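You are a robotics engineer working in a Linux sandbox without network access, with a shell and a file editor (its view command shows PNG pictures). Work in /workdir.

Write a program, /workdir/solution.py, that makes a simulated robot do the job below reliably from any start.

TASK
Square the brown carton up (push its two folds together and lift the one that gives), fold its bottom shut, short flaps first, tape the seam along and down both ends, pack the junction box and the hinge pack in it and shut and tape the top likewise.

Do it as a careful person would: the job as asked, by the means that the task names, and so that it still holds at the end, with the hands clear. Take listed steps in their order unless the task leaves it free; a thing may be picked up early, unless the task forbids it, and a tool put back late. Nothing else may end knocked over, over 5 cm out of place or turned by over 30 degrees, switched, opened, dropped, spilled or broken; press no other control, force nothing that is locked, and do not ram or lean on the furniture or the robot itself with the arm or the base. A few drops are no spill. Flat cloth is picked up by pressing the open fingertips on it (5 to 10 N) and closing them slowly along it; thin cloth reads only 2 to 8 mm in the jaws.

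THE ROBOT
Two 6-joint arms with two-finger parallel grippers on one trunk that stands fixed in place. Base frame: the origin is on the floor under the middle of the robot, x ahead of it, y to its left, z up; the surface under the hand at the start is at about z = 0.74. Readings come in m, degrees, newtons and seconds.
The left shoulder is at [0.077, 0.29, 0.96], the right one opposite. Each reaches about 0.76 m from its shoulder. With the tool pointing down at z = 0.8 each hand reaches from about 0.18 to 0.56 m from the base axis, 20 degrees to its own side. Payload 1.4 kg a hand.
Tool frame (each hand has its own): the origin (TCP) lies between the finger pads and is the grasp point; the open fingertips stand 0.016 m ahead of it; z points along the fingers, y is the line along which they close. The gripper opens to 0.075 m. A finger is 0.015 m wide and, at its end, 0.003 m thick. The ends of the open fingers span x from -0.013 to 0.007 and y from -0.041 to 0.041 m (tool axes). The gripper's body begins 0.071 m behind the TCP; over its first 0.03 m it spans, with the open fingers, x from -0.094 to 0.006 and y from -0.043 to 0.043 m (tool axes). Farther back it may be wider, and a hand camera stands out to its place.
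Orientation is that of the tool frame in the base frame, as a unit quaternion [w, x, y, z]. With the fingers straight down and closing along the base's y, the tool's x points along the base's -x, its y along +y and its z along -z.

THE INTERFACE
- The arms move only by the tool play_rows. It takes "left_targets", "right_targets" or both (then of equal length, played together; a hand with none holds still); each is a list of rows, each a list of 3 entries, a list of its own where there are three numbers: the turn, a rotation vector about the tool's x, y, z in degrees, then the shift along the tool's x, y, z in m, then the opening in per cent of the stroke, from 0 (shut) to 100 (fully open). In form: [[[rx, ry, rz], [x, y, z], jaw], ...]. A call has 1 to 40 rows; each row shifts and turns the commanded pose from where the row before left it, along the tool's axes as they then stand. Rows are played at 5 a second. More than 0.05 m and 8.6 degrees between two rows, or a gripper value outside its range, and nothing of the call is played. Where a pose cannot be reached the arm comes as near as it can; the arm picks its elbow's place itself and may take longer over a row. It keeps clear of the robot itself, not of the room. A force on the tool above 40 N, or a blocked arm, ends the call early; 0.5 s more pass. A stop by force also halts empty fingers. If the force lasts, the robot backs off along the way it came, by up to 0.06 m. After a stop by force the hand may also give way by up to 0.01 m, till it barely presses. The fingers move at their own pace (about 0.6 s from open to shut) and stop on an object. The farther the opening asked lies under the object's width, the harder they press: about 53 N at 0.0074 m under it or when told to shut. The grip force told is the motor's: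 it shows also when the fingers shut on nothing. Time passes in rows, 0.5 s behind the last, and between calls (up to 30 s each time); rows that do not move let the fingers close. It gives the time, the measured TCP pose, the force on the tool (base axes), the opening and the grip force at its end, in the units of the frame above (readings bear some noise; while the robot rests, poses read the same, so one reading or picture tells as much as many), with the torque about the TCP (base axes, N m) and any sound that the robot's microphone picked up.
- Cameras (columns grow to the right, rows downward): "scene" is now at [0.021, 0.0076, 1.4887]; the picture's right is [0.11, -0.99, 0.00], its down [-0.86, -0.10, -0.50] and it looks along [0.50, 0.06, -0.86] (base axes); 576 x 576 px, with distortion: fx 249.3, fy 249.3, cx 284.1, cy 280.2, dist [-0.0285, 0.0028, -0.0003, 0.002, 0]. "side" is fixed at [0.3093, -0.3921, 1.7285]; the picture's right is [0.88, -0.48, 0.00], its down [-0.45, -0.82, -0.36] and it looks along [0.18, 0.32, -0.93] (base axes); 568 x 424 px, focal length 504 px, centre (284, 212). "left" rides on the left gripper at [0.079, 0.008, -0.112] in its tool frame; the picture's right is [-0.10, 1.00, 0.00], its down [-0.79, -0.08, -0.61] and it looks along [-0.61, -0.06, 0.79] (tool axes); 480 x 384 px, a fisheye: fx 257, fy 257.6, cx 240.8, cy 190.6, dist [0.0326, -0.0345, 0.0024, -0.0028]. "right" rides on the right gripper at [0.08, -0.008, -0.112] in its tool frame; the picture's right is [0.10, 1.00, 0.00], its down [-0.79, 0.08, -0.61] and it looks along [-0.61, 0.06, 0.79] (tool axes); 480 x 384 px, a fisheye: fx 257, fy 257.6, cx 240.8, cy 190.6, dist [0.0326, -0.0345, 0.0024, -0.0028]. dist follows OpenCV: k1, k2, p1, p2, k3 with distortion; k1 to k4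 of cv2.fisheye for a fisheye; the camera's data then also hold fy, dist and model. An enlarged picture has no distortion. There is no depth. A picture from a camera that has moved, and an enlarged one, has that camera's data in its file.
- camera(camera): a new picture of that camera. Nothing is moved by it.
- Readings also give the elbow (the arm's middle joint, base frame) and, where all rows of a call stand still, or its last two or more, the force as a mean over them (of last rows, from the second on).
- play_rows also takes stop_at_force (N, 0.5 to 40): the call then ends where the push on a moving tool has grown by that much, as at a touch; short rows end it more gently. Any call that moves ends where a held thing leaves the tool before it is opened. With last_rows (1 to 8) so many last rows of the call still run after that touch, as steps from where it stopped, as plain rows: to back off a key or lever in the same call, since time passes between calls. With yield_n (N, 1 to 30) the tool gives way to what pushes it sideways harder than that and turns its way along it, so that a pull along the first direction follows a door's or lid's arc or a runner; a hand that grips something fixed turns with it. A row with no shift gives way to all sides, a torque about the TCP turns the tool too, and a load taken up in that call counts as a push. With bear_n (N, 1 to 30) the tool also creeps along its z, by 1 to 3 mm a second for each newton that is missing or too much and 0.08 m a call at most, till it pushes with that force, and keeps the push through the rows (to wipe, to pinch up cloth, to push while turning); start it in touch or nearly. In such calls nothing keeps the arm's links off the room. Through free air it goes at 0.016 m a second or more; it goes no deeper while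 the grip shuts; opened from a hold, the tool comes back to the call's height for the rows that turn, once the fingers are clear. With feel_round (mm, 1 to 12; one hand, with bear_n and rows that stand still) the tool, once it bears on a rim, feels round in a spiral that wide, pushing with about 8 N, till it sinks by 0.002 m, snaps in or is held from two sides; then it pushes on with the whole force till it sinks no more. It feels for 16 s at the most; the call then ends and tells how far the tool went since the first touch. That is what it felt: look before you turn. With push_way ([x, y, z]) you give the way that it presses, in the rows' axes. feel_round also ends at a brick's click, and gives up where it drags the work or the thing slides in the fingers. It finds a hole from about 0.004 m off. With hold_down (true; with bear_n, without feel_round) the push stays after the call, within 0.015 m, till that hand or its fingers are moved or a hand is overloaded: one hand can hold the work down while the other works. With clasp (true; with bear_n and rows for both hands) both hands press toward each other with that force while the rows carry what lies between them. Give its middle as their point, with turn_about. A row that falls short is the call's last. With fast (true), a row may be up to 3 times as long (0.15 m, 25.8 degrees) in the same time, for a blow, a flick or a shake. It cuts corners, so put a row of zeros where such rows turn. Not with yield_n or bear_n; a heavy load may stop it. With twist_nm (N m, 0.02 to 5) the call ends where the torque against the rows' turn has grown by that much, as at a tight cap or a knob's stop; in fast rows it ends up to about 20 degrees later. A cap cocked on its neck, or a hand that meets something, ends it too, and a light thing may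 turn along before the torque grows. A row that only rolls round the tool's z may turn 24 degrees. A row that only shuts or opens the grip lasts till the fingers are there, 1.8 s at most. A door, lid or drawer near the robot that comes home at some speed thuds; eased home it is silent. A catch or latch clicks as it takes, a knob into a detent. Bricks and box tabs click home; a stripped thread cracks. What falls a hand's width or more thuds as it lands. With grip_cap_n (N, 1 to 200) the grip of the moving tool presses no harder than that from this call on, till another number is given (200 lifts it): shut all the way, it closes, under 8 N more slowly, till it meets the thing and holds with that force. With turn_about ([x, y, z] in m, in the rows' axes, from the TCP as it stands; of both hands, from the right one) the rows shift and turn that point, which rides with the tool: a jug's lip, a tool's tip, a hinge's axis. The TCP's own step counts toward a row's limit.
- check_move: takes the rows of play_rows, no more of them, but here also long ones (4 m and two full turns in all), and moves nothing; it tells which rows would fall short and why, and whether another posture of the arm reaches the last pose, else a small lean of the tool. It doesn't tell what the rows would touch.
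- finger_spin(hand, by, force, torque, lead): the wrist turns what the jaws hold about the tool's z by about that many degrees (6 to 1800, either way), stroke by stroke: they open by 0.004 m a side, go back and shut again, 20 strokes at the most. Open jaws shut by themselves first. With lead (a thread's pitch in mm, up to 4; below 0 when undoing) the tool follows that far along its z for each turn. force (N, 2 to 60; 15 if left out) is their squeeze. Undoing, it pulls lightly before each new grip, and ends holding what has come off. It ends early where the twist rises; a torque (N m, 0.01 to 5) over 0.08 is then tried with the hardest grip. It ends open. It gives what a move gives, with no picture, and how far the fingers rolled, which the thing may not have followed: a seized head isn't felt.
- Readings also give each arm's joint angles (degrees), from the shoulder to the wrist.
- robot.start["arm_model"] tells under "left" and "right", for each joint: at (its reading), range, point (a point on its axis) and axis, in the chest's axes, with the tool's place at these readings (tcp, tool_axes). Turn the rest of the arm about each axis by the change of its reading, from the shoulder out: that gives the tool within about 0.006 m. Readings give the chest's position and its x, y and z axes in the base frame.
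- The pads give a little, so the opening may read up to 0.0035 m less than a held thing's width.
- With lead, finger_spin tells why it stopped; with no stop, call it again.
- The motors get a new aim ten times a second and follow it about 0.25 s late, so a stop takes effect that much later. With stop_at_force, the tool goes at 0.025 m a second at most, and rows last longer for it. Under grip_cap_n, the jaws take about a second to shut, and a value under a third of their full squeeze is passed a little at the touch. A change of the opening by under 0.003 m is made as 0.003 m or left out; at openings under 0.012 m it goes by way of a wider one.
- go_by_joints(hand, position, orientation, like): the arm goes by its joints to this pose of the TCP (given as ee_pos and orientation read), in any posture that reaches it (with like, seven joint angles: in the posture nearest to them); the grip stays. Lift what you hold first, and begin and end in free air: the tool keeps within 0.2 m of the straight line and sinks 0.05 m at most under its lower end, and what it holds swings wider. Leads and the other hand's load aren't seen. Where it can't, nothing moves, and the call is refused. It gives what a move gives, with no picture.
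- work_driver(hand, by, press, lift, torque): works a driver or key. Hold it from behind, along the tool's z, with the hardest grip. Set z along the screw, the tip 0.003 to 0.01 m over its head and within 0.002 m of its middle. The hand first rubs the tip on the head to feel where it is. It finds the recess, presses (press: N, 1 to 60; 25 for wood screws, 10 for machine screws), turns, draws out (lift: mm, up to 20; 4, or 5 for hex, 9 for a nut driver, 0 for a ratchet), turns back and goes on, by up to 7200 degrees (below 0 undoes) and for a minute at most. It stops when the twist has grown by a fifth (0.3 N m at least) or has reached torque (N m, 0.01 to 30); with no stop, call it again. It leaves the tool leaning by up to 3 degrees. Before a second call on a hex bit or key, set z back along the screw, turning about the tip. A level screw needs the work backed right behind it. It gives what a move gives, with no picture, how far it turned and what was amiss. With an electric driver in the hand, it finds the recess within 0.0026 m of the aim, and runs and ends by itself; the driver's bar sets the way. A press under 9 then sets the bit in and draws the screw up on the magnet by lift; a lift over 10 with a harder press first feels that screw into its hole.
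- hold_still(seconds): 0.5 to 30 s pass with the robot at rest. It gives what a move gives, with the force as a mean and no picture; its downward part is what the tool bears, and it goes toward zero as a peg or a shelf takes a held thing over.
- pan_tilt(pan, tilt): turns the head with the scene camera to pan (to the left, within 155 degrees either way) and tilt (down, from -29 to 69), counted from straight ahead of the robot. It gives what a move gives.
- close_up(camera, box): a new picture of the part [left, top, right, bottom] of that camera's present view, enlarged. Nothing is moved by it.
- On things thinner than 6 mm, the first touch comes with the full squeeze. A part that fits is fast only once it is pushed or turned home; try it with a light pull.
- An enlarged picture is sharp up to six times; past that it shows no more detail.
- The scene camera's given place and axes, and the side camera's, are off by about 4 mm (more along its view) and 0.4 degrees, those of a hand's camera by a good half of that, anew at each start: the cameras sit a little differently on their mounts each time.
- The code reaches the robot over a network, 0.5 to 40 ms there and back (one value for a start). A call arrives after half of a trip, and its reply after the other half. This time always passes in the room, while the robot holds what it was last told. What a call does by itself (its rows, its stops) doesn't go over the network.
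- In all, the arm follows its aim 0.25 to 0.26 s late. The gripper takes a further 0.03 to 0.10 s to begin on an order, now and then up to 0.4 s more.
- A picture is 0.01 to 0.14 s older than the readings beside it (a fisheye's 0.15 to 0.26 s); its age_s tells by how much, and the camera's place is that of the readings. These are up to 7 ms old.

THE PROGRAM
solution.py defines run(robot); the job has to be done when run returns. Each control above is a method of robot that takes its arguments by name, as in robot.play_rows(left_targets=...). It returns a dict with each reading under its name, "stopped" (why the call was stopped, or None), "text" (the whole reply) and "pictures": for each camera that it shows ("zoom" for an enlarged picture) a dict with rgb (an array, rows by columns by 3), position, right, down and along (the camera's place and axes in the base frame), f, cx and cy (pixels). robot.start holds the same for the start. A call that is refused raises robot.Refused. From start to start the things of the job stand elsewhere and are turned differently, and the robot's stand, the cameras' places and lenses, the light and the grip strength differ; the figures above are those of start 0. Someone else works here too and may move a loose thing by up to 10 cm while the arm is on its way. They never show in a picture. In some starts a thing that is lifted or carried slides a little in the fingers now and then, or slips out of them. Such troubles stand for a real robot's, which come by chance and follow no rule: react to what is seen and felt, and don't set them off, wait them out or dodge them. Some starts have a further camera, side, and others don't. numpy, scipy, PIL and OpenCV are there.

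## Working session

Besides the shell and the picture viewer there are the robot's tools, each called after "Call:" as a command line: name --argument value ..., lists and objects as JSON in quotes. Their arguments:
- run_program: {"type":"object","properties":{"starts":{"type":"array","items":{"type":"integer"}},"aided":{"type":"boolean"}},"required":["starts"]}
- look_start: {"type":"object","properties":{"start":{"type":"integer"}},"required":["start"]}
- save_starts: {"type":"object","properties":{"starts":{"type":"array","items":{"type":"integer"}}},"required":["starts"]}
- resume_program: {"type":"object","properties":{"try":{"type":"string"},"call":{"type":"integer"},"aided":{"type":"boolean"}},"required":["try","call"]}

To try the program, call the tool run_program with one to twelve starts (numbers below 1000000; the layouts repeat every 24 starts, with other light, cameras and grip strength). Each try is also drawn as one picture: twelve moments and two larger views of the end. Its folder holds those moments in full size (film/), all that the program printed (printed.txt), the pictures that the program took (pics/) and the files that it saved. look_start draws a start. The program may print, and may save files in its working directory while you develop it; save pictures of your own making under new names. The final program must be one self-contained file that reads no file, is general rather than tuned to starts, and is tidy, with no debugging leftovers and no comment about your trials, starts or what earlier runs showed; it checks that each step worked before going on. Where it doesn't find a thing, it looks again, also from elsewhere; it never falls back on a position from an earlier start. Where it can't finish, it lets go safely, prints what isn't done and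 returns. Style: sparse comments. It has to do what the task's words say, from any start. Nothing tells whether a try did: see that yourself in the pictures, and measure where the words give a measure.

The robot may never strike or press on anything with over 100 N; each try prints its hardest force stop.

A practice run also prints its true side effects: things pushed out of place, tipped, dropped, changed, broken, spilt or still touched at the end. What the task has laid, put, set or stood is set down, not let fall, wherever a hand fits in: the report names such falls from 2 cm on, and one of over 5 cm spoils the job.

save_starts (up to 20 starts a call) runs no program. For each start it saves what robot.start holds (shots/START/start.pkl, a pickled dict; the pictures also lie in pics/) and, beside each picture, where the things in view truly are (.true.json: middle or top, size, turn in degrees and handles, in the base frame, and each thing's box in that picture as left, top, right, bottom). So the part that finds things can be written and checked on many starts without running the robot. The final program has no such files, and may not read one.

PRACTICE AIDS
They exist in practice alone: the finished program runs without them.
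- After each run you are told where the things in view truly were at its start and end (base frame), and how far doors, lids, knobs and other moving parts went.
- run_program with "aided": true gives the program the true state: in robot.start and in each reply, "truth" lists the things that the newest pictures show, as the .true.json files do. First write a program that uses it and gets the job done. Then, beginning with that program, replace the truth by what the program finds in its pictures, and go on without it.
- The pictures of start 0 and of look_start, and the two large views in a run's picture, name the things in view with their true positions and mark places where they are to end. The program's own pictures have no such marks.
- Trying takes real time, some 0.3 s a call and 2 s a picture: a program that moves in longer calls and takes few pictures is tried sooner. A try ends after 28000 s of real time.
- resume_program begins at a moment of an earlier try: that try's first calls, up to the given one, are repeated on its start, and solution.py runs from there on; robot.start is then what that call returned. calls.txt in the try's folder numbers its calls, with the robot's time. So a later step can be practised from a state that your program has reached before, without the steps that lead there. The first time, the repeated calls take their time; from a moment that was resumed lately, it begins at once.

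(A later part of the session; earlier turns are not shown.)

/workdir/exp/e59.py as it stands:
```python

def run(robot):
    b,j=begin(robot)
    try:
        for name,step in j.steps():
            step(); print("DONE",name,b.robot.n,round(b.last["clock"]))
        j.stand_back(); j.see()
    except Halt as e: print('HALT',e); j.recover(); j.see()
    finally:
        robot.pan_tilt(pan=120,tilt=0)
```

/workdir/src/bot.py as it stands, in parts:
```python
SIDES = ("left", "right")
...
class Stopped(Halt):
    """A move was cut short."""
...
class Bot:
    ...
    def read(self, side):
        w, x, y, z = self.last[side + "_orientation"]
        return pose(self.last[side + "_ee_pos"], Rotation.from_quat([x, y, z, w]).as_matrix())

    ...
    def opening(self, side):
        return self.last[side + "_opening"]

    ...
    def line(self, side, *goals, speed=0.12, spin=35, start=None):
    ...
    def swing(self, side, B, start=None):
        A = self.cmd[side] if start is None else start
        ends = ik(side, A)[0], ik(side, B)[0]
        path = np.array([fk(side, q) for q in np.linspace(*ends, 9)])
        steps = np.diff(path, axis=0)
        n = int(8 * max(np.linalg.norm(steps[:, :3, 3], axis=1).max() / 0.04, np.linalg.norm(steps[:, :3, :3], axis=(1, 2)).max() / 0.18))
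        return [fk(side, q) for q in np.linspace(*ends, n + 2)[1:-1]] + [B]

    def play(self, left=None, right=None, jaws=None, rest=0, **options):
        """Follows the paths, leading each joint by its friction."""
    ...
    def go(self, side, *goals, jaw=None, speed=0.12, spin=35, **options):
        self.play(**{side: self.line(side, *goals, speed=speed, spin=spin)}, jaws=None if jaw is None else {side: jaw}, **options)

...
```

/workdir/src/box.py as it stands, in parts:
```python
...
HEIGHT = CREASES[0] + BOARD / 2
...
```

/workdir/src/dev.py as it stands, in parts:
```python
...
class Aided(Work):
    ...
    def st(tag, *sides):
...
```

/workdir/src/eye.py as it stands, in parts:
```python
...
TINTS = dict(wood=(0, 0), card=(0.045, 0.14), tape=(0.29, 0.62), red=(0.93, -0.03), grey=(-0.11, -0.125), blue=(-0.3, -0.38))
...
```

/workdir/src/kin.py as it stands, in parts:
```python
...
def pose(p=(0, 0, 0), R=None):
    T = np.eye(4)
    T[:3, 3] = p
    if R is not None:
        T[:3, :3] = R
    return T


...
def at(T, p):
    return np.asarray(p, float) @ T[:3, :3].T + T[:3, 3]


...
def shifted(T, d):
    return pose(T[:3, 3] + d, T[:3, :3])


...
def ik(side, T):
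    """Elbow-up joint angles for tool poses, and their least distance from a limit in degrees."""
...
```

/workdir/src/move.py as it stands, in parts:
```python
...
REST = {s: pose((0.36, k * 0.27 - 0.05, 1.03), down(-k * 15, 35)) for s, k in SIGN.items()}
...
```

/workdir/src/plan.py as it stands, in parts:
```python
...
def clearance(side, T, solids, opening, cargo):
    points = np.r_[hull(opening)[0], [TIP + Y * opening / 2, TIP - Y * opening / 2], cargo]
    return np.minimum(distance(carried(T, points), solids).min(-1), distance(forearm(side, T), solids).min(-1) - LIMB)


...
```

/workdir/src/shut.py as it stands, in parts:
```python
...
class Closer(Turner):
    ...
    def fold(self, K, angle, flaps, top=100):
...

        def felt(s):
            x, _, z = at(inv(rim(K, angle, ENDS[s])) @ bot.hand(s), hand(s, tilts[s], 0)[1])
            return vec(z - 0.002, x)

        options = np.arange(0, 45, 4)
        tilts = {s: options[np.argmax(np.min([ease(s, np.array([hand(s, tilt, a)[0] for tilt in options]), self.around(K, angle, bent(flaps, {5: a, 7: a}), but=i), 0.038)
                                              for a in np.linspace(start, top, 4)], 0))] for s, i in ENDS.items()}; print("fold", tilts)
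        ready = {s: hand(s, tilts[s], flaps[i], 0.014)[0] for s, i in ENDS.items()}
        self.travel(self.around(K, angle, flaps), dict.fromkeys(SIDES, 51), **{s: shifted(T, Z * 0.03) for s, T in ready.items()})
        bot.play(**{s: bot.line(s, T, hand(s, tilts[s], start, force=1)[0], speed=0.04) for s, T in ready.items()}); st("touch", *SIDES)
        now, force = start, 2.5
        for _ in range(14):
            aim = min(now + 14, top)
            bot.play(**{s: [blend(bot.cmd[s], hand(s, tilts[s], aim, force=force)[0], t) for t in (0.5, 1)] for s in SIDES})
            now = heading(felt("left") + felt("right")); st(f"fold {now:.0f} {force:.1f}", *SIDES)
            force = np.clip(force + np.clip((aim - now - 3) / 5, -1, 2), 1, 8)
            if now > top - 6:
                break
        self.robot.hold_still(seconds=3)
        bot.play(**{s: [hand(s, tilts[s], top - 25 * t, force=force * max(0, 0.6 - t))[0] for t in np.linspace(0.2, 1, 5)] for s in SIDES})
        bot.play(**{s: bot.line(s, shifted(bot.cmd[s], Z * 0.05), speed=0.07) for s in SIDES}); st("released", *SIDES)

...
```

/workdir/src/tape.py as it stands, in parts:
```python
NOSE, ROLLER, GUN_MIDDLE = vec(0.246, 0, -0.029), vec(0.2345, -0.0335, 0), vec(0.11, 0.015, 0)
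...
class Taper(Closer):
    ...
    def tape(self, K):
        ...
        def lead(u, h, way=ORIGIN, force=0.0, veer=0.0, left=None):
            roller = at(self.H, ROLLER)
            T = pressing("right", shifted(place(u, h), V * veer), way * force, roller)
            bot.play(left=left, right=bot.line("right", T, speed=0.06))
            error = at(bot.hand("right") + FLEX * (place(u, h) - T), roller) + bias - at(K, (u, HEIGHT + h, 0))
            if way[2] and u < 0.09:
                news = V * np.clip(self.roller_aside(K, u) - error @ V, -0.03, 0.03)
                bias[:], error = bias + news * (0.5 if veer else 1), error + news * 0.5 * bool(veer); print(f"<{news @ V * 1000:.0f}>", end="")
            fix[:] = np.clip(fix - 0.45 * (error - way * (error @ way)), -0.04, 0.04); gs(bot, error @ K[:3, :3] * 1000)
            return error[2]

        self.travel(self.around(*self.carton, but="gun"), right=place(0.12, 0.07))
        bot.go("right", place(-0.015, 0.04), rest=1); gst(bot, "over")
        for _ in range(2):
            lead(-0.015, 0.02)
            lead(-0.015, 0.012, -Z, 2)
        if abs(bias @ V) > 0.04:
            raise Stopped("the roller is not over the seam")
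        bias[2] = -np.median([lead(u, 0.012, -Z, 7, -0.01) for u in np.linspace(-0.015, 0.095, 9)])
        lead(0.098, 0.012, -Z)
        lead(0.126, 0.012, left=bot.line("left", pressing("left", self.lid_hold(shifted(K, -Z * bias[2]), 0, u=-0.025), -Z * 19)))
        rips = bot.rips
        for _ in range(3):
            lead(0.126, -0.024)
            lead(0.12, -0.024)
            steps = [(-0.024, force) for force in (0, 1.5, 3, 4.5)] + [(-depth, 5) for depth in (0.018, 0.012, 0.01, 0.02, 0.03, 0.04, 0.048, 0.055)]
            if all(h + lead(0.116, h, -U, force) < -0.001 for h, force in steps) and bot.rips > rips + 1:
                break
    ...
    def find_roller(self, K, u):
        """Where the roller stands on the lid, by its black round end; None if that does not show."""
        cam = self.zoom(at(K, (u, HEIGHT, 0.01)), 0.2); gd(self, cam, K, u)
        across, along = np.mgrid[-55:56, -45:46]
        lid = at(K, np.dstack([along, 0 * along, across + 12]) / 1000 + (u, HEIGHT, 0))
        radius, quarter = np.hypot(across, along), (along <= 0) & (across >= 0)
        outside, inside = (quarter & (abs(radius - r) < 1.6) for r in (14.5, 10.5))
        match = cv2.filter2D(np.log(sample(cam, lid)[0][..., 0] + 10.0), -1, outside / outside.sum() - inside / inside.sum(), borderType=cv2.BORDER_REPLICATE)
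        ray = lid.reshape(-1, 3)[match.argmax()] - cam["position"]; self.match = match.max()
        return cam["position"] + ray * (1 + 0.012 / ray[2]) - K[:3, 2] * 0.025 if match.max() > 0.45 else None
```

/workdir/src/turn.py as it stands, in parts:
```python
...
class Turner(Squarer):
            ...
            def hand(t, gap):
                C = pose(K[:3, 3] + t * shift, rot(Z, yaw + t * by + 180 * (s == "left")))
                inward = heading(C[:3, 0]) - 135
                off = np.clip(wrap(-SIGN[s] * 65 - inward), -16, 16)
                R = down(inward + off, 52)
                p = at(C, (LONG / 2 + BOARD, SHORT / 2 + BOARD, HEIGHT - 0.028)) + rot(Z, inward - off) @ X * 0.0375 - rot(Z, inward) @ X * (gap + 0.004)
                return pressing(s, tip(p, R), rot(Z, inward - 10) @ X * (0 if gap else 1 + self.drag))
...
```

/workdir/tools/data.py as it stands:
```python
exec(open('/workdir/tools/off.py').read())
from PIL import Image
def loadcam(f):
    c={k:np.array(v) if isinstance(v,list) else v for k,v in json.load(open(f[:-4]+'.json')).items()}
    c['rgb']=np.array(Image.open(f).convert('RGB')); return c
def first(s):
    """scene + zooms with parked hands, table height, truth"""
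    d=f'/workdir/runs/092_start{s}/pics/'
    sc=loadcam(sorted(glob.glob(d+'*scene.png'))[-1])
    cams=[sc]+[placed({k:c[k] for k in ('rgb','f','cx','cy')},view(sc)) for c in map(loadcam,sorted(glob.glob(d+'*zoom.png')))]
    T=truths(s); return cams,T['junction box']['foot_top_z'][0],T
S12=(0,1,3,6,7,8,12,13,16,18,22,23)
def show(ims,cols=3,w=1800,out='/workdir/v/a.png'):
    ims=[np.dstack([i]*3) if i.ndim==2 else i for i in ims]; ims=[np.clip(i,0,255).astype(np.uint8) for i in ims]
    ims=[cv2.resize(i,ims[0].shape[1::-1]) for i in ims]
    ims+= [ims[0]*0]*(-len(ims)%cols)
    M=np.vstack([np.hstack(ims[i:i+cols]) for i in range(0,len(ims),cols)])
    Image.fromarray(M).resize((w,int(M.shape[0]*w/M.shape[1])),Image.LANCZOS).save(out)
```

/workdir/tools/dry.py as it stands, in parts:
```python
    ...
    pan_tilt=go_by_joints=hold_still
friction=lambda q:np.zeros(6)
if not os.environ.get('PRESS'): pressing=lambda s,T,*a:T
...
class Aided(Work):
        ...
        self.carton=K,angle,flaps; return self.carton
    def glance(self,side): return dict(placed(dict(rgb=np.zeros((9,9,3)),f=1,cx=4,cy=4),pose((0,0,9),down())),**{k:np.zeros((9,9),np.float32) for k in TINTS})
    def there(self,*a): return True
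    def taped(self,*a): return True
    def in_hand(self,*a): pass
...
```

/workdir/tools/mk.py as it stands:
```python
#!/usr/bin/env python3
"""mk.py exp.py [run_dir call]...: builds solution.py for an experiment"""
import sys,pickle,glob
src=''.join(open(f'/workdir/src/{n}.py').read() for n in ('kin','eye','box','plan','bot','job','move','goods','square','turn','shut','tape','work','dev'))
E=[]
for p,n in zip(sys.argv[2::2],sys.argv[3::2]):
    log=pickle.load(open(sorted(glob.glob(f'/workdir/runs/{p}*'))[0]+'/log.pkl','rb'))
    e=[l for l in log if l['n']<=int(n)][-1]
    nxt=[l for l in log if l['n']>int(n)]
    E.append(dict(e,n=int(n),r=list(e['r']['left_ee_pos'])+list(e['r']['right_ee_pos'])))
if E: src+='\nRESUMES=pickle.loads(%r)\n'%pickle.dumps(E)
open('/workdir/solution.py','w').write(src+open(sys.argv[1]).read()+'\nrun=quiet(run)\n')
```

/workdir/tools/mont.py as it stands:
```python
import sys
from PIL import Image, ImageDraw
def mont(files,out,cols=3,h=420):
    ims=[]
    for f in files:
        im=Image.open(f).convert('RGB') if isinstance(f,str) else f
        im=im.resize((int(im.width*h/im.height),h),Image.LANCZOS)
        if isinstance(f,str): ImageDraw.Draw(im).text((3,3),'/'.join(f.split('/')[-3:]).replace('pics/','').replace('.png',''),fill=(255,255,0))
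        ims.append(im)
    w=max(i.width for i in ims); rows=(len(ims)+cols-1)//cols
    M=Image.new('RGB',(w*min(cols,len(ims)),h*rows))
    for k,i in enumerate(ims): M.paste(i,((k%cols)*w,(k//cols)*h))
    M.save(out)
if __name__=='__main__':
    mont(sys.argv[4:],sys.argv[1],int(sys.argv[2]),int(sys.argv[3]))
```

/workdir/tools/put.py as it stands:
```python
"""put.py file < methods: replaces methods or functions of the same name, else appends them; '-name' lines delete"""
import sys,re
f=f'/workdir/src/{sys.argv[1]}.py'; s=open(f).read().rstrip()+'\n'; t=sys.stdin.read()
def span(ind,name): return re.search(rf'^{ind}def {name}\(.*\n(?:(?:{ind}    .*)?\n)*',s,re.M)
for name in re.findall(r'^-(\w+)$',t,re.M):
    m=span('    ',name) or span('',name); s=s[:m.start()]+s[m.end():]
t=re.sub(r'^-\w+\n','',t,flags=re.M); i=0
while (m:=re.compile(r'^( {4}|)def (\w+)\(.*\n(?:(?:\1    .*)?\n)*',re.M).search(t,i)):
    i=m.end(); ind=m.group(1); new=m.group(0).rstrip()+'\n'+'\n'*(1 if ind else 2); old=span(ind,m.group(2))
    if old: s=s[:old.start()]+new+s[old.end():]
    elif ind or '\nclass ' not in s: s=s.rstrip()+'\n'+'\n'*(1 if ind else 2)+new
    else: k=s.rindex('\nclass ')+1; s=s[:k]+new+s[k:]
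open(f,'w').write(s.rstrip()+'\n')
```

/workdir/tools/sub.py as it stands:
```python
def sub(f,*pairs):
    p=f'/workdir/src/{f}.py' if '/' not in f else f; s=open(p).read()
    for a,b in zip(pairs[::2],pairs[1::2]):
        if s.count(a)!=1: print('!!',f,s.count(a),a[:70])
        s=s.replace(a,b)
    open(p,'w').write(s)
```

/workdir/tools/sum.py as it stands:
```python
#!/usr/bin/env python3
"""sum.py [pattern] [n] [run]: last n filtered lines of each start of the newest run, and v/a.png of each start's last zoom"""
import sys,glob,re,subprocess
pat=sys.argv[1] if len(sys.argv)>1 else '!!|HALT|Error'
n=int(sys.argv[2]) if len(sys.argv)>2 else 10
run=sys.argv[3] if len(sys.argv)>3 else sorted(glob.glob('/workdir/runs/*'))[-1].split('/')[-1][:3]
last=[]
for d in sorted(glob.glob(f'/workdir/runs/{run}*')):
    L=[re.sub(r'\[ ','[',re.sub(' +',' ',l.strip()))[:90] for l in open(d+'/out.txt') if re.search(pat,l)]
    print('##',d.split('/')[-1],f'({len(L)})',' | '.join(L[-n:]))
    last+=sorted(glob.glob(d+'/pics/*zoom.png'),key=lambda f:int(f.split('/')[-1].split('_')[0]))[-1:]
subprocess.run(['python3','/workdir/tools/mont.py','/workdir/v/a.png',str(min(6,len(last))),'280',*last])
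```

```bash
cd /workdir && python3 - <<'E'
exec(open('tools/sub.py').read())
sub('tape','''            if way[2] and u < 0.09:
                news = V * np.clip(self.roller_aside(K, u) - error @ V, -0.03, 0.03)
                bias[:], error = bias + news * (0.5 if veer else 1), error + news * 0.5 * bool(veer); print(f"<{news @ V * 1000:.0f}>", end="")
''','''            seen = self.find_roller(K, u) if way[2] and u < 0.09 else None
            if seen is not None:
                news = (seen - at(K, (u, HEIGHT, 0)) - error) * (1, 1, 0) * (0.7 if veer else 1)
                bias[:], error = bias + news, error + news * bool(veer) / 2; print(f"<{news @ U * 1000:.0f},{news @ V * 1000:.0f}>", end="")
            elif way[2] and u < 0 and not veer:
                raise Stopped("the roller is not over the seam")
''','''        if abs(bias @ V) > 0.04:
            raise Stopped("the roller is not over the seam")
''','','- K[:3, 2] * 0.025 if','+ K[:3, :3] @ (0.002, 0, -0.0215) if',
'''        for _ in range(2):
            lead(-0.015, 0.02)
            lead(-0.015, 0.012, -Z, 2)
''','''        lead(-0.01, 0.02)
        lead(-0.01, 0.012, -Z, 2)
        bot.go("right", place(-0.015, 0.018))
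        lead(-0.015, 0.012, -Z, 3, -0.005)
''','np.linspace(-0.015, 0.095, 9)','np.linspace(-0.015, 0.094, 9)','lead(0.098, 0.012, -Z)','lead(0.095, 0.012, -Z)')
sub('shut','''hand(s, tilts[s], flaps[i], 0.014)[0] for''','''hand(s, tilts[s], flaps[i], 0.013)[0] for''',
'''dict.fromkeys(SIDES, 51), **{s: shifted(T, Z * 0.03) for s, T in ready.items()})
        bot.play(**{s: bot.line(s, T, hand(s, tilts[s], start, force=1)[0], speed=0.04) for s, T in ready.items()}); st("touch", *SIDES)''',
'''dict.fromkeys(SIDES, 85), **{s: shifted(T, Z * 0.05) for s, T in ready.items()})
        bot.play(**{s: bot.line(s, T, speed=0.06) for s, T in ready.items()})
        bot.play(**{s: bot.line(s, hand(s, tilts[s], start, force=1)[0], speed=0.03) for s in SIDES}, jaws=dict.fromkeys(SIDES, 51)); st("touch", *SIDES)''',
'shifted(bot.cmd[s], Z * 0.05), speed=0.07','shifted(bot.cmd[s], Z * 0.075), speed=0.07')
E
python3 tools/put.py move <<'E'
    def route(self, side, B, solids, jaw):
        """Of a few ways to B, the one least likely to touch anything or to run a joint into its limit."""
        bot = self.bot
        A, openings = bot.cmd[side], (bot.opening(side), max(jaw * 0.00075, bot.opening(side) * bool(len(bot.cargo[side]))))
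        best = np.inf, None
        clear = lambda T, up, back: shifted(T @ pose(-Z * back), Z * up)
        ways = [[]] + [[clear(T, up, back) for T in ends] for up, back in ((0, 0.05), (0.06, 0), (0.06, 0.05), (0.13, 0), (0.1, 0.09)) for ends in ((A,), (B,), (A, B))]
        ways += [[*way[:1], REST[side], *way[1:]] for way in ways[::3]]
        for way in ways:
            path = [A]
            for T in way + [B]:
                path += bot.swing(side, T, path[-1])
            risk = 0.03 * len(path)
            if risk < best[0]:
                fine = np.linspace(path[:-1], path[1:], 3, endpoint=False).reshape(-1, 4, 4)
                gap = np.min([clearance(side, fine, solids, opening, bot.cargo[side]) for opening in openings], 0)
                risk += np.exp(-gap / 0.008).sum() + 0.1 * np.maximum(4 - ik(side, np.array(path))[1], 0).sum()
                best = min(best, (risk, path[1:], gap.min()), key=lambda found: found[0])
        if best[0] > 4 or best[2] < 0: print("!! route", side, round(best[0], 1), round(best[2] * 1000))
        return best[1]
E
cat >> tools/dry.py <<'E'
E
python3 - <<'E'
s=open('/workdir/tools/dry.py').read()
s=s.replace("    def there(self,*a): return True\n","    def find_roller(self,K,u): return at(self.bot.hand('right')@self.H,ROLLER)\n").replace("{k:np.zeros((9,9),np.float32) for k in TINTS}","{k:np.full((9,9),k=='red',np.float32) for k in TINTS}")
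s=s.replace("friction=lambda","climb=lambda f,x,s:(0,x)\nfriction=lambda")
open('/workdir/tools/dry.py','w').write(s)
E
python3 tools/mk.py exp/e59.py && python3 tools/dry.py exp/e59.py 18 1 | sed 's/| \(grasp\|fold\|hold\|nip\|roll\|swung\|astray\|tab\)[^|]*//g' | cut -c1-2500
```

```text
18 775s cpu 32: spot [0.385 0. 0.74 ] [ 0.415 -0.03 0.74 ] | DONE find the things 0 0 | slide 9 {'left': ([-0.14, -0.03], 9), 'right': ([0.05, 0.09], 9)} | DONE square the carton 57 113 | stand 0.53 right (0, -30, 1) -16.0 | gun 21.0 | <0,0><0,-0><-0,-0><0,-0><0,-0><-0,-0><0,-0><0,-0><-0,-0><0,-0>tab 16 | !! route left 2.2 -1 | !! route right 2.3 -1 | gun 21.0 | <0,-0><-0,-0><-0,-0><0,-0><-0,-0><0,-0><-0,-0><-0,-0><0,-0><0,-0>tab 16 | DONE shut and tape the bottom 231 392 | catch 1.0 | stand 0.85 left (0, -30, 1) -145.0 | DONE turn the carton over 257 454 | DONE pack the goods 279 502 | !l-10 fold {'left': np.int64(16), 'right': np.int64(16)} | gun 21.0 | <0,0><0,-0><-0,-0><-0,-0><-0,-0><0,-0><0,-0><-0,-0><0,-0><-0,-0>tab 16 | !! att left 0.39 | gun 21.0 | <0,-0><-0,-0><-0,-0><0,-0><-0,-0><0,-0><0,-0><-0,-0><0,-0><-0,-0>tab 16 | DONE shut and tape the top 441 772 | 
1 779s cpu 32: spot [ 0.515 -0.01 0.741] [ 0.515 -0.01 0.741] | DONE find the things 0 0 | slide 24 {'left': ([-0.14, 0.09], 24), 'right': ([0.0, -0.03], 24)} | DONE square the carton 57 119 | stand -0.03 right (0.025, -45, 1) -16.0 | gun 12.0 | <0,0><-0,-0><-0,-0><-0,-0><0,-0><-0,-0><-0,-0><0,-0><0,-0><-0,-0>tab 16 | !! route left 2.1 0 | !! route right 2.2 -1 | gun 12.0 | <0,0><-0,-0><0,-0><0,-0><-0,-0><0,-0><-0,-0><-0,-0><0,-0><-0,-0>tab 16 | DONE shut and tape the bottom 227 400 | catch 0.67 | stand 0.75 left (0, -45, 1) -145.0 | DONE turn the carton over 253 463 | DONE pack the goods 275 509 | !! route left 2.7 0 | gun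 12.0 | <0,-0><0,-0><-0,-0><0,-0><-0,-0><0,-0><-0,-0><0,-0><0,-0><-0,-0>tab 16 | !! att left 0.39 | !! att right 0.39 | !! route right 2.1 -1 | gun 12.0 | <-0,0><0,-0><-0,-0><-0,-0><0,-0><-0,-0><0,-0><-0,-0><0,-0><0,-0>tab 16 | DONE shut and tape the top 437 776 | 
```

Call:
run_program --starts '[0,1,6,16,18,8]' --aided true

```text
start 0: the program ran to its end; ended at 724 s after 423 calls; force stops 0; side effects: none; picture: runs/113_start0/film.png
truly, at the start (base frame, m): junction box middle [0.461, 0.146, 0.761], turned 44.0 degrees; brown carton inside top [0.42, -0.111, 0.813], turned -97.0 degrees; hinge pack middle [0.564, 0.109, 0.757], turned 101.0 degrees; red tape gun middle [0.483, -0.47, 0.769], turned -24.0 degrees; brown carton left bottom flap middle [0.386, -0.077, 0.748], turned to 0.0 degrees (shut 90.0, open 0.0); brown carton right bottom flap middle [0.361, -0.275, 0.744], turned to -0.0 degrees (shut 90.0, open 0.0); brown carton front bottom flap middle [0.378, -0.106, 0.741], turned to 0.0 degrees (shut 90.0, open 0.0); brown carton right wall middle [0.438, -0.285, 0.744], turned to 2.0 degrees (shut 90.0, open 0.0); brown carton left wall middle [0.463, -0.086, 0.748], turned to 2.0 degrees (shut 90.0, open 0.0); brown carton back bottom flap middle [0.361, -0.245, 0.75], turned to 0.0 degrees (shut 90.0, open 0.0); brown carton back wall middle [0.442, -0.255, 0.75], turned to 178.0 degrees (shut 90.0, open 0.0); brown carton back top flap middle [0.522, -0.265, 0.75], turned to 0.0 degrees (shut 90.0, open 0.0); brown carton left top flap middle [0.54, -0.096, 0.748], turned to 0.0 degrees (shut 90.0, open 0.0); brown carton front top flap middle [0.54, -0.126, 0.741], turned to 0.0 degrees (shut 90.0, open 0.0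)
truly, at the end (base frame, m): brown carton middle [0.54, 0.018, 0.787], turned -54.0 degrees; junction box middle [0.501, 0.024, 0.773], turned -51.0 degrees; brown carton inside top [0.481, -0.024, 0.747], turned -54.0 degrees; hinge pack middle [0.455, -0.022, 0.763], turned 127.0 degrees; brown carton left top flap middle [0.423, 0.057, 0.864], turned to 1.4 degrees (shut 90.0, open 0.0); brown carton left wall middle [0.423, 0.058, 0.787], turned to 88.5 degrees (shut 90.0, open 0.0); brown carton back top flap middle [0.425, -0.068, 0.868], turned to 0.9 degrees (shut 90.0, open 0.0); brown carton front top flap middle [0.539, 0.018, 0.868], turned to 1.2 degrees (shut 90.0, open 0.0); brown carton right top flap middle [0.541, -0.107, 0.864], turned to 1.0 degrees (shut 90.0, open 0.0); red tape gun middle [0.486, -0.482, 0.769], turned -24.0 degrees; brown carton back wall middle [0.425, -0.068, 0.787], turned to 91.5 degrees (shut 90.0, open 0.0); brown carton left bottom flap middle [0.444, 0.029, 0.745], turned to 89.8 degrees (shut 90.0, open 0.0); brown carton right wall middle [0.542, -0.108, 0.787], turned to 88.5 degrees (shut 90.0, open 0.0); brown carton front bottom flap middle [0.511, -0.002, 0.741], turned to 90.2 degrees (shut 90.0, open 0.0); brown carton right bottom flap middle [0.52, -0.079, 0.745], turned to 89.9 degrees (shut 90.0, open 0.0); brown carton back bottom flap middle [0.454, -0.047, 0.741], turned to 90.2 degrees (shut 90.0, open 0.0)
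truly, parts that move: brown carton left bottom flap turns from 90 (shut) to 0 (open) degrees: 0 at the start, 0 to 104.7 on the way, 89.8 at the end; brown carton right bottom flap turns from 90 (shut) to 0 (open) degrees: -0 at the start, -0.1 to 158 on the way, 89.9 at the end; brown carton front bottom flap turns from 90 (shut) to 0 (open) degrees: 0 at the start, -0.1 to 90.4 on the way, 90.2 at the end; brown carton right wall turns from 90 (shut) to 0 (open) degrees: 2 at the start, 2 to 135 on the way, 88.5 at the end; brown carton left wall turns from 90 (shut) to 0 (open) degrees: 2 at the start, 2 to 135 on the way, 88.5 at the end; brown carton back bottom flap turns from 90 (shut) to 0 (open) degrees: 0 at the start, -38.6 to 90.4 on the way, 90.2 at the end; brown carton back wall turns from 90 (shut) to 0 (open) degrees: 178 at the start, 45 to 178 on the way, 91.5 at the end; brown carton back top flap turns from 90 (shut) to 0 (open) degrees: 0 at the start, -1.2 to 2.2 on the way, 0.9 at the end

start 1: the program ran to its end; ended at 1034 s after 607 calls; force stops 0; side effects: none; picture: runs/113_start1/film.png
truly, at the start (base frame, m): brown carton middle [0.587, -0.179, 0.743], turned -9.0 degrees; junction box middle [0.5, 0.09, 0.762], turned 120.0 degrees; brown carton inside top [0.581, -0.218, 0.815], turned -9.0 degrees; hinge pack middle [0.625, 0.17, 0.758], turned -166.0 degrees; brown carton left bottom flap middle [0.545, -0.25, 0.749], turned to 0.0 degrees (shut 90.0, open 0.0); brown carton left wall middle [0.557, -0.174, 0.749], turned to 2.0 degrees (shut 90.0, open 0.0); brown carton front bottom flap middle [0.574, -0.259, 0.743], turned to 0.0 degrees (shut 90.0, open 0.0); brown carton left top flap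 middle [0.57, -0.098, 0.749], turned to 0.0 degrees (shut 90.0, open 0.0); brown carton front top flap middle [0.6, -0.099, 0.743], turned to 0.0 degrees (shut 90.0, open 0.0); brown carton back bottom flap middle [0.712, -0.282, 0.752], turned to 0.0 degrees (shut 90.0, open 0.0); brown carton back wall middle [0.725, -0.202, 0.752], turned to 178.0 degrees (shut 90.0, open 0.0); brown carton back top flap middle [0.738, -0.121, 0.752], turned to 0.0 degrees (shut 90.0, open 0.0)
truly, at the end (base frame, m): brown carton middle [0.424, 0.031, 0.789], turned 72.0 degrees; junction box middle [0.458, 0.009, 0.77], turned -103.0 degrees; brown carton inside top [0.492, 0.009, 0.749], turned 72.0 degrees; hinge pack middle [0.511, -0.011, 0.765], turned -106.0 degrees
truly, parts that move: brown carton left bottom flap turns from 90 (shut) to 0 (open) degrees: 0 at the start, 0 to 106.2 on the way, 89.7 at the end; brown carton left wall turns from 90 (shut) to 0 (open) degrees: 2 at the start, 2 to 135 on the way, 88 at the end; brown carton front bottom flap turns from 90 (shut) to 0 (open) degrees: 0 at the start, -0.2 to 90.4 on the way, 90 at the end; brown carton left top flap turns from 90 (shut) to 0 (open) degrees: 0 at the start, -3.2 to 95.8 on the way, 90 at the end; brown carton front top flap turns from 90 (shut) to 0 (open) degrees: 0 at the start, -1.8 to 90.4 on the way, 90.3 at the end; brown carton back bottom flap turns from 90 (shut) to 0 (open) degrees: 0 at the start, -31.1 to 90.4 on the way, 90 at the end; brown carton back wall turns from 90 (shut) to 0 (open) degrees: 178 at the start, 45 to 178 on the way, 92 at the end; brown carton back top flap turns from 90 (shut) to 0 (open) degrees: 0 at the start, -3.3 to 90.4 on the way, 90.3 at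 the end

start 6: the program ran to its end; ended at 741 s after 463 calls; force stops 0; side effects: none; picture: runs/113_start6/film.png
truly, at the start (base frame, m): brown carton middle [0.535, -0.228, 0.746], turned -124.0 degrees; junction box middle [0.564, -0.003, 0.765], turned -119.0 degrees; brown carton inside top [0.502, -0.206, 0.818], turned -124.0 degrees; hinge pack middle [0.673, -0.049, 0.761], turned -93.0 degrees; brown carton back bottom flap middle [0.389, -0.299, 0.755], turned to 0.0 degrees (shut 90.0, open 0.0); brown carton right bottom flap middle [0.376, -0.326, 0.749], turned to -0.0 degrees (shut 90.0, open 0.0); brown carton back wall middle [0.457, -0.344, 0.755], turned to 178.0 degrees (shut 90.0, open 0.0); brown carton front bottom flap middle [0.467, -0.183, 0.746], turned to 0.0 degrees (shut 90.0, open 0.0); brown carton left bottom flap middle [0.487, -0.16, 0.752], turned to 0.0 degrees (shut 90.0, open 0.0); brown carton left wall middle [0.551, -0.202, 0.752], turned to 2.0 degrees (shut 90.0, open 0.0); brown carton back top flap middle [0.525, -0.389, 0.755], turned to 0.0 degrees (shut 90.0, open 0.0); brown carton front top flap middle [0.602, -0.272, 0.746], turned to 0.0 degrees (shut 90.0, open 0.0); brown carton left top flap middle [0.616, -0.245, 0.752], turned to 0.0 degrees (shut 90.0, open 0.0)
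truly, at the end (base frame, m): brown carton middle [0.421, -0.042, 0.861], turned -107.0 degrees; junction box middle [0.535, 0.246, 0.765], turned 173.0 degrees; brown carton inside top [0.489, -0.062, 0.9], turned -107.0 degrees; hinge pack middle [0.631, 0.146, 0.761], turned -15.0 degrees; brown carton right wall middle [0.46, -0.162, 0.861], turned to 88.2 degrees (shut 90.0, open 0.0); brown carton right bottom flap middle [0.471, -0.128, 0.903], turned to 90.1 degrees (shut 90.0, open 0.0); brown carton left bottom flap middle [0.507, -0.001, 0.903], turned to 90.0 degrees (shut 90.0, open 0.0); brown carton left wall middle [0.518, 0.033, 0.861], turned to 88.2 degrees (shut 90.0, open 0.0); brown carton front bottom flap middle [0.455, -0.052, 0.906], turned to 90.3 degrees (shut 90.0, open 0.0); brown carton right top flap middle [0.46, -0.161, 0.783], turned to 1.0 degrees (shut 90.0, open 0.0); brown carton back bottom flap middle [0.523, -0.077, 0.906], turned to 90.3 degrees (shut 90.0, open 0.0); brown carton left top flap middle [0.519, 0.034, 0.783], turned to -1.0 degrees (shut 90.0, open 0.0); brown carton back wall middle [0.557, -0.087, 0.861], turned to 91.8 degrees (shut 90.0, open 0.0); brown carton front top flap middle [0.421, -0.042, 0.78], turned to 0.7 degrees (shut 90.0, open 0.0); brown carton back top flap middle [0.557, -0.087, 0.78], turned to 0.5 degrees (shut 90.0, open 0.0); red tape gun middle [0.461, -0.641, 0.773], turned -14.0 degrees
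truly, parts that move: brown carton back bottom flap turns from 90 (shut) to 0 (open) degrees: 0 at the start, -37.7 to 90.4 on the way, 90.3 at the end; brown carton right bottom flap turns from 90 (shut) to 0 (open) degrees: -0 at the start, -0.1 to 153.2 on the way, 90.1 at the end; brown carton back wall turns from 90 (shut) to 0 (open) degrees: 178 at the start, 45 to 178 on the way, 91.8 at the end; brown carton front bottom flap turns from 90 (shut) to 0 (open) degrees: 0 at the start, -2.1 to 90.3 on the way, 90.3 at the end; brown carton left bottom flap turns from 90 (shut) to 0 (open) degrees: 0 at the start, 0 to 106.3 on the way, 90 at the end; brown carton left wall turns from 90 (shut) to 0 (open) degrees: 2 at the start, 2 to 135 on the way, 88.2 at the end; brown carton back top flap turns from 90 (shut) to 0 (open) degrees: 0 at the start, -1.4 to 2.4 on the way, 0.5 at the end; brown carton front top flap turns from 90 (shut) to 0 (open) degrees: 0 at the start, -1.1 to 6.8 on the way, 0.7 at the end

start 16: the program ran to its end; ended at 529 s after 301 calls; force stops 0; side effects: tape gun on the floor; picture: runs/113_start16/film.png
truly, at the start (base frame, m): brown carton middle [0.519, -0.291, 0.742], turned -68.0 degrees; junction box middle [0.544, -0.055, 0.762], turned 119.0 degrees; brown carton inside top [0.482, -0.306, 0.814], turned -68.0 degrees; hinge pack middle [0.698, -0.039, 0.758], turned 114.0 degrees; brown carton left bottom flap middle [0.436, -0.292, 0.749], turned to 0.0 degrees (shut 90.0, open 0.0); brown carton front bottom flap middle [0.444, -0.322, 0.742], turned to 0.0 degrees (shut 90.0, open 0.0); brown carton left wall middle [0.508, -0.263, 0.749], turned to 2.0 degrees (shut 90.0, open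 0.0); brown carton back bottom flap middle [0.496, -0.451, 0.751], turned to 0.0 degrees (shut 90.0, open 0.0); brown carton left top flap middle [0.58, -0.234, 0.749], turned to 0.0 degrees (shut 90.0, open 0.0); brown carton back wall middle [0.571, -0.421, 0.751], turned to 178.0 degrees (shut 90.0, open 0.0); brown carton front top flap middle [0.595, -0.261, 0.742], turned to 0.0 degrees (shut 90.0, open 0.0)
truly, at the end (base frame, m): brown carton middle [0.553, -0.055, 0.857], turned 73.0 degrees; junction box middle [0.58, 0.201, 0.762], turned 171.0 degrees; brown carton inside top [0.484, -0.034, 0.897], turned 73.0 degrees; hinge pack middle [0.606, 0.1, 0.758], turned 161.0 degrees; brown carton right bottom flap middle [0.503, 0.031, 0.899], turned to 90.2 degrees (shut 90.0, open 0.0); brown carton left wall middle [0.454, -0.129, 0.857], turned to 88.4 degrees (shut 90.0, open 0.0); brown carton right wall middle [0.515, 0.065, 0.857], turned to 88.4 degrees (shut 90.0, open 0.0); brown carton left bottom flap middle [0.466, -0.095, 0.899], turned to 90.0 degrees (shut 90.0, open 0.0); brown carton back bottom flap middle [0.451, -0.02, 0.903], turned to 90.3 degrees (shut 90.0, open 0.0); brown carton back wall middle [0.416, -0.009, 0.857], turned to 91.6 degrees (shut 90.0, open 0.0); brown carton left top flap middle [0.454, -0.129, 0.78], turned to -0.5 degrees (shut 90.0, open 0.0); brown carton front bottom flap middle [0.518, -0.044, 0.903], turned to 90.3 degrees (shut 90.0, open 0.0); brown carton right top flap middle [0.515, 0.064, 0.78], turned to 1.4 degrees (shut 90.0, open 0.0); brown carton back top flap middle [0.417, -0.009, 0.776], turned to 0.9 degrees (shut 90.0, open 0.0); brown carton front top flap middle [0.552, -0.055, 0.776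], turned to 0.8 degrees (shut 90.0, open 0.0)
truly, parts that move: brown carton left bottom flap turns from 90 (shut) to 0 (open) degrees: 0 at the start, 0 to 103.5 on the way, 90 at the end; brown carton front bottom flap turns from 90 (shut) to 0 (open) degrees: 0 at the start, 0 to 90.4 on the way, 90.3 at the end; brown carton left wall turns from 90 (shut) to 0 (open) degrees: 2 at the start, 2 to 135 on the way, 88.4 at the end; brown carton back bottom flap turns from 90 (shut) to 0 (open) degrees: 0 at the start, -38.2 to 90.4 on the way, 90.3 at the end; brown carton left top flap turns from 90 (shut) to 0 (open) degrees: 0 at the start, -1.5 to 0 on the way, -0.5 at the end; brown carton back wall turns from 90 (shut) to 0 (open) degrees: 178 at the start, 45 to 178 on the way, 91.6 at the end; brown carton front top flap turns from 90 (shut) to 0 (open) degrees: 0 at the start, -0.6 to 5.4 on the way, 0.8 at the end; brown carton back top flap turns from 90 (shut) to 0 (open) degrees: 0 at the start, -1.5 to 2 on the way, 0.9 at the end

start 18: the program ran to its end; ended at 999 s after 595 calls; force stops 0; side effects: none; picture: runs/113_start18/film.png
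truly, at the start (base frame, m): brown carton middle [0.348, -0.097, 0.742], turned -71.0 degrees; junction box middle [0.33, 0.09, 0.761], turned 3.0 degrees; brown carton inside top [0.311, -0.11, 0.814], turned -71.0 degrees; hinge pack middle [0.479, 0.093, 0.757], turned 113.0 degrees; brown carton back wall middle [0.393, -0.23, 0.751], turned to 178.0 degrees (shut 90.0, open 0.0); brown carton back top flap middle [0.47, -0.203, 0.751], turned to 0.0 degrees (shut 90.0, open 0.0); brown carton back bottom flap middle [0.316, -0.256, 0.751], turned to 0.0 degrees (shut 90.0, open 0.0); brown carton left wall middle [0.338, -0.069, 0.748], turned to 2.0 degrees (shut 90.0, open 0.0); brown carton front top flap middle [0.425, -0.071, 0.742], turned to 0.0 degrees (shut 90.0, open 0.0); brown carton front bottom flap middle [0.271, -0.124, 0.742], turned to 0.0 degrees (shut 90.0, open 0.0); brown carton left top flap middle [0.412, -0.044, 0.748], turned to 0.0 degrees (shut 90.0, open 0.0); brown carton left bottom flap middle [0.265, -0.094, 0.748], turned to 0.0 degrees (shut 90.0, open 0.0); leaflet middle [0.656, -0.202, 0.873], turned -95.0 degrees; red tape gun middle [0.315, -0.486, 0.769], turned 1.0 degrees
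truly, at the end (base frame, m): brown carton middle [0.325, 0.018, 0.788], turned 65.0 degrees; junction box middle [0.34, -0.009, 0.773], turned 66.0 degrees; brown carton inside top [0.39, -0.013, 0.748], turned 65.0 degrees; hinge pack middle [0.394, -0.041, 0.764], turned -114.0 degrees; red tape gun middle [0.321, -0.496, 0.769], turned 1.0 degrees
truly, parts that move: brown carton back wall turns from 90 (shut) to 0 (open) degrees: 178 at the start, 45 to 178 on the way, 92.8 at the end; brown carton back top flap turns from 90 (shut) to 0 (open) degrees: 0 at the start, -3.3 to 90.4 on the way, 90.3 at the end; brown carton back bottom flap turns from 90 (shut) to 0 (open) degrees: 0 at the start, -33.7 to 90.4 on the way, 90 at the end; brown carton left wall turns from 90 (shut) to 0 (open) degrees: 2 at the start, 2 to 135 on the way, 87.2 at the end; brown carton front top flap turns from 90 (shut) to 0 (open) degrees: 0 at the start, -0.7 to 90.4 on the way, 90.3 at the end; brown carton front bottom flap turns from 90 (shut) to 0 (open) degrees: 0 at the start, 0 to 90.4 on the way, 90 at the end; brown carton left top flap turns from 90 (shut) to 0 (open) degrees: 0 at the start, -3.2 to 107.2 on the way, 90 at the end; brown carton left bottom flap turns from 90 (shut) to 0 (open) degrees: 0 at the start, 0 to 102.5 on the way, 89.7 at the end

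start 8: the program ran to its end; ended at 480 s after 278 calls; force stops 0; side effects: none; picture: runs/113_start8/film.png
truly, at the start (base frame, m): brown carton middle [0.415, 0.121, 0.746], turned -33.0 degrees; junction box middle [0.337, 0.323, 0.766], turned -11.0 degrees; brown carton inside top [0.393, 0.088, 0.818], turned -33.0 degrees; hinge pack middle [0.438, 0.363, 0.762], turned -83.0 degrees; brown carton left bottom flap middle [0.347, 0.073, 0.753], turned to 0.0 degrees (shut 90.0, open 0.0); brown carton front bottom flap middle [0.37, 0.053, 0.746], turned to 0.0 degrees (shut 90.0, open 0.0); brown carton left wall middle [0.389, 0.137, 0.753], turned to 2.0 degrees (shut 90.0, open 0.0); brown carton back bottom flap middle [0.486, -0.024, 0.755], turned to 0.0 degrees (shut 90.0, open 0.0); brown carton left top flap middle [0.432, 0.202, 0.753], turned to 0.0 degrees (shut 90.0, open 0.0); brown carton back wall middle [0.531, 0.044, 0.755], turned to 178.0 degrees (shut 90.0, open 0.0); brown carton front top flap middle [0.459, 0.189, 0.746], turned to 0.0 degrees (shut 90.0, open 0.0); brown carton back top flap middle [0.576, 0.111, 0.755], turned to 0.0 degrees (shut 90.0, open 0.0)
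truly, at the end (base frame, m): brown carton middle [0.565, 0.038, 0.861], turned 101.0 degrees; junction box middle [0.466, 0.508, 0.766], turned 28.0 degrees; brown carton inside top [0.494, 0.025, 0.901], turned 101.0 degrees; hinge pack middle [0.522, 0.405, 0.762], turned -168.0 degrees; brown carton right bottom flap middle [0.481, 0.09, 0.903], turned to 90.0 degrees (shut 90.0, open 0.0); brown carton right wall middle [0.475, 0.125, 0.861], turned to 89.4 degrees (shut 90.0, open 0.0); brown carton back bottom flap middle [0.458, 0.019, 0.907], turned to 90.3 degrees (shut 90.0, open 0.0); brown carton back wall middle [0.423, 0.013, 0.861], turned to 90.6 degrees (shut 90.0, open 0.0); brown carton front bottom flap middle [0.53, 0.031, 0.907], turned to 90.2 degrees (shut 90.0, open 0.0); brown carton right top flap middle [0.475, 0.125, 0.784], turned to 1.0 degrees (shut 90.0, open 0.0); brown carton left bottom flap middle [0.506, -0.04, 0.903], turned to 89.9 degrees (shut 90.0, open 0.0); brown carton left wall middle [0.513, -0.075, 0.861], turned to 89.4 degrees (shut 90.0, open 0.0); brown carton back top flap middle [0.424, 0.013, 0.78], turned to 1.0 degrees (shut 90.0, open 0.0); red tape gun middle [0.486, -0.15, 0.772], turned 17.0 degrees; brown carton front top flap middle [0.564, 0.038, 0.78], turned to 0.8 degrees (shut 90.0, open 0.0); brown carton left top flap middle [0.513, -0.075, 0.784], turned to -0.8 degrees (shut 90.0, open 0.0)
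truly, parts that move: brown carton left bottom flap turns from 90 (shut) to 0 (open) degrees: 0 at the start, 0 to 96.8 on the way, 89.9 at the end; brown carton front bottom flap turns from 90 (shut) to 0 (open) degrees: 0 at the start, 0 to 90.2 on the way, 90.2 at the end; brown carton left wall turns from 90 (shut) to 0 (open) degrees: 2 at the start, 2 to 135 on the way, 89.4 at the end; brown carton back bottom flap turns from 90 (shut) to 0 (open) degrees: 0 at the start, -37 to 90.4 on the way, 90.3 at the end; brown carton left top flap turns from 90 (shut) to 0 (open) degrees: 0 at the start, -3.1 to 0 on the way, -0.8 at the end; brown carton back wall turns from 90 (shut) to 0 (open) degrees: 178 at the start, 45 to 178 on the way, 90.6 at the end; brown carton front top flap turns from 90 (shut) to 0 (open) degrees: 0 at the start, -0.2 to 3.8 on the way, 0.8 at the end; brown carton back top flap turns from 90 (shut) to 0 (open) degrees: 0 at the start, -3.2 to 1.4 on the way, 1 at the end
```

```bash
cd /workdir && python3 tools/sum.py '!!|HALT|Error|DONE|taped' 40
```

```text
## 113_start0 (13) DONE find the things 42 50 | DONE square the carton 110 188 | !! recover the flap is not in the hand | !! recover the flap is not in the hand | taped 1.0 | taped 1.0 | DONE shut and tape the bottom 341 557 | !! route right 5.8 15 | DONE turn the carton over 376 640 | !! stopped stopped in row 4 (left hand): the held thing left the tool; the commanded pose  | !! recover stopped in row 4 (left hand): | !! again junction box 0 | HALT the junction box is not to be seen
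## 113_start1 (13) DONE find the things 42 49 | DONE square the carton 110 196 | taped 1.0 | taped 1.0 | DONE shut and tape the bottom 321 525 | !! att left -0.04 | !! route left 2.6 0 | DONE turn the carton over 364 631 | !! recover the thing has been moved | DONE pack the goods 402 704 | taped 1.0 | taped 1.0 | DONE shut and tape the top 604 1027
## 113_start16 (9) DONE find the things 42 49 | DONE square the carton 116 212 | taped 1.0 | *thud, thud !! stopped stopped in row 10 (right hand): the held thing left the tool; the c | !! recover stopped in row 10 (right hand) | taped 0.02 | !! again tape gun 0.0 | !! route left 5.7 -2 | HALT the tape gun is not to be seen
## 113_start18 (15) DONE find the things 42 51 | DONE square the carton 110 188 | taped 1.0 | taped 1.0 | DONE shut and tape the bottom 326 527 | DONE turn the carton over 356 601 | DONE pack the goods 384 660 | !! route left 3.2 -1 | taped 1.0 | !! att left 0.39 | !! att right 0.4 | !! route left 2.7 -1 | !! route right 3.5 -1 | taped 1.0 | DONE shut and tape the top 592 991
## 113_start6 (12) DONE find the things 42 50 | !! stopped stopped in row 5 (left hand): the held thing left the tool; the commanded pose  | !! recover stopped in row 5 (left hand): | DONE square the carton 149 283 | !! recover the flap is not in the hand | taped 0.68 | !! stopped stopped in row 8 (right hand): the held thing left the tool; the commanded pose | !! recover stopped in row 8 (right hand): | taped 0.68 | taped 0.7 | taped 0.68 | HALT the tape does not take
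## 113_start8 (10) DONE find the things 42 52 | left hand out of reach, approached as far as the arm can: row 12 (row 12: the arm would me | !! recover row 12 (row 12: the arm would | DONE square the carton 121 206 | !! stopped stopped in row 3 (right hand): the held thing left the tool; the commanded pose | !! recover stopped in row 3 (right hand): | taped 1.0 | !! again tape gun 0.2676474383791457 | !! route left 6.9 -2 | HALT the tape gun is not to be seen
```

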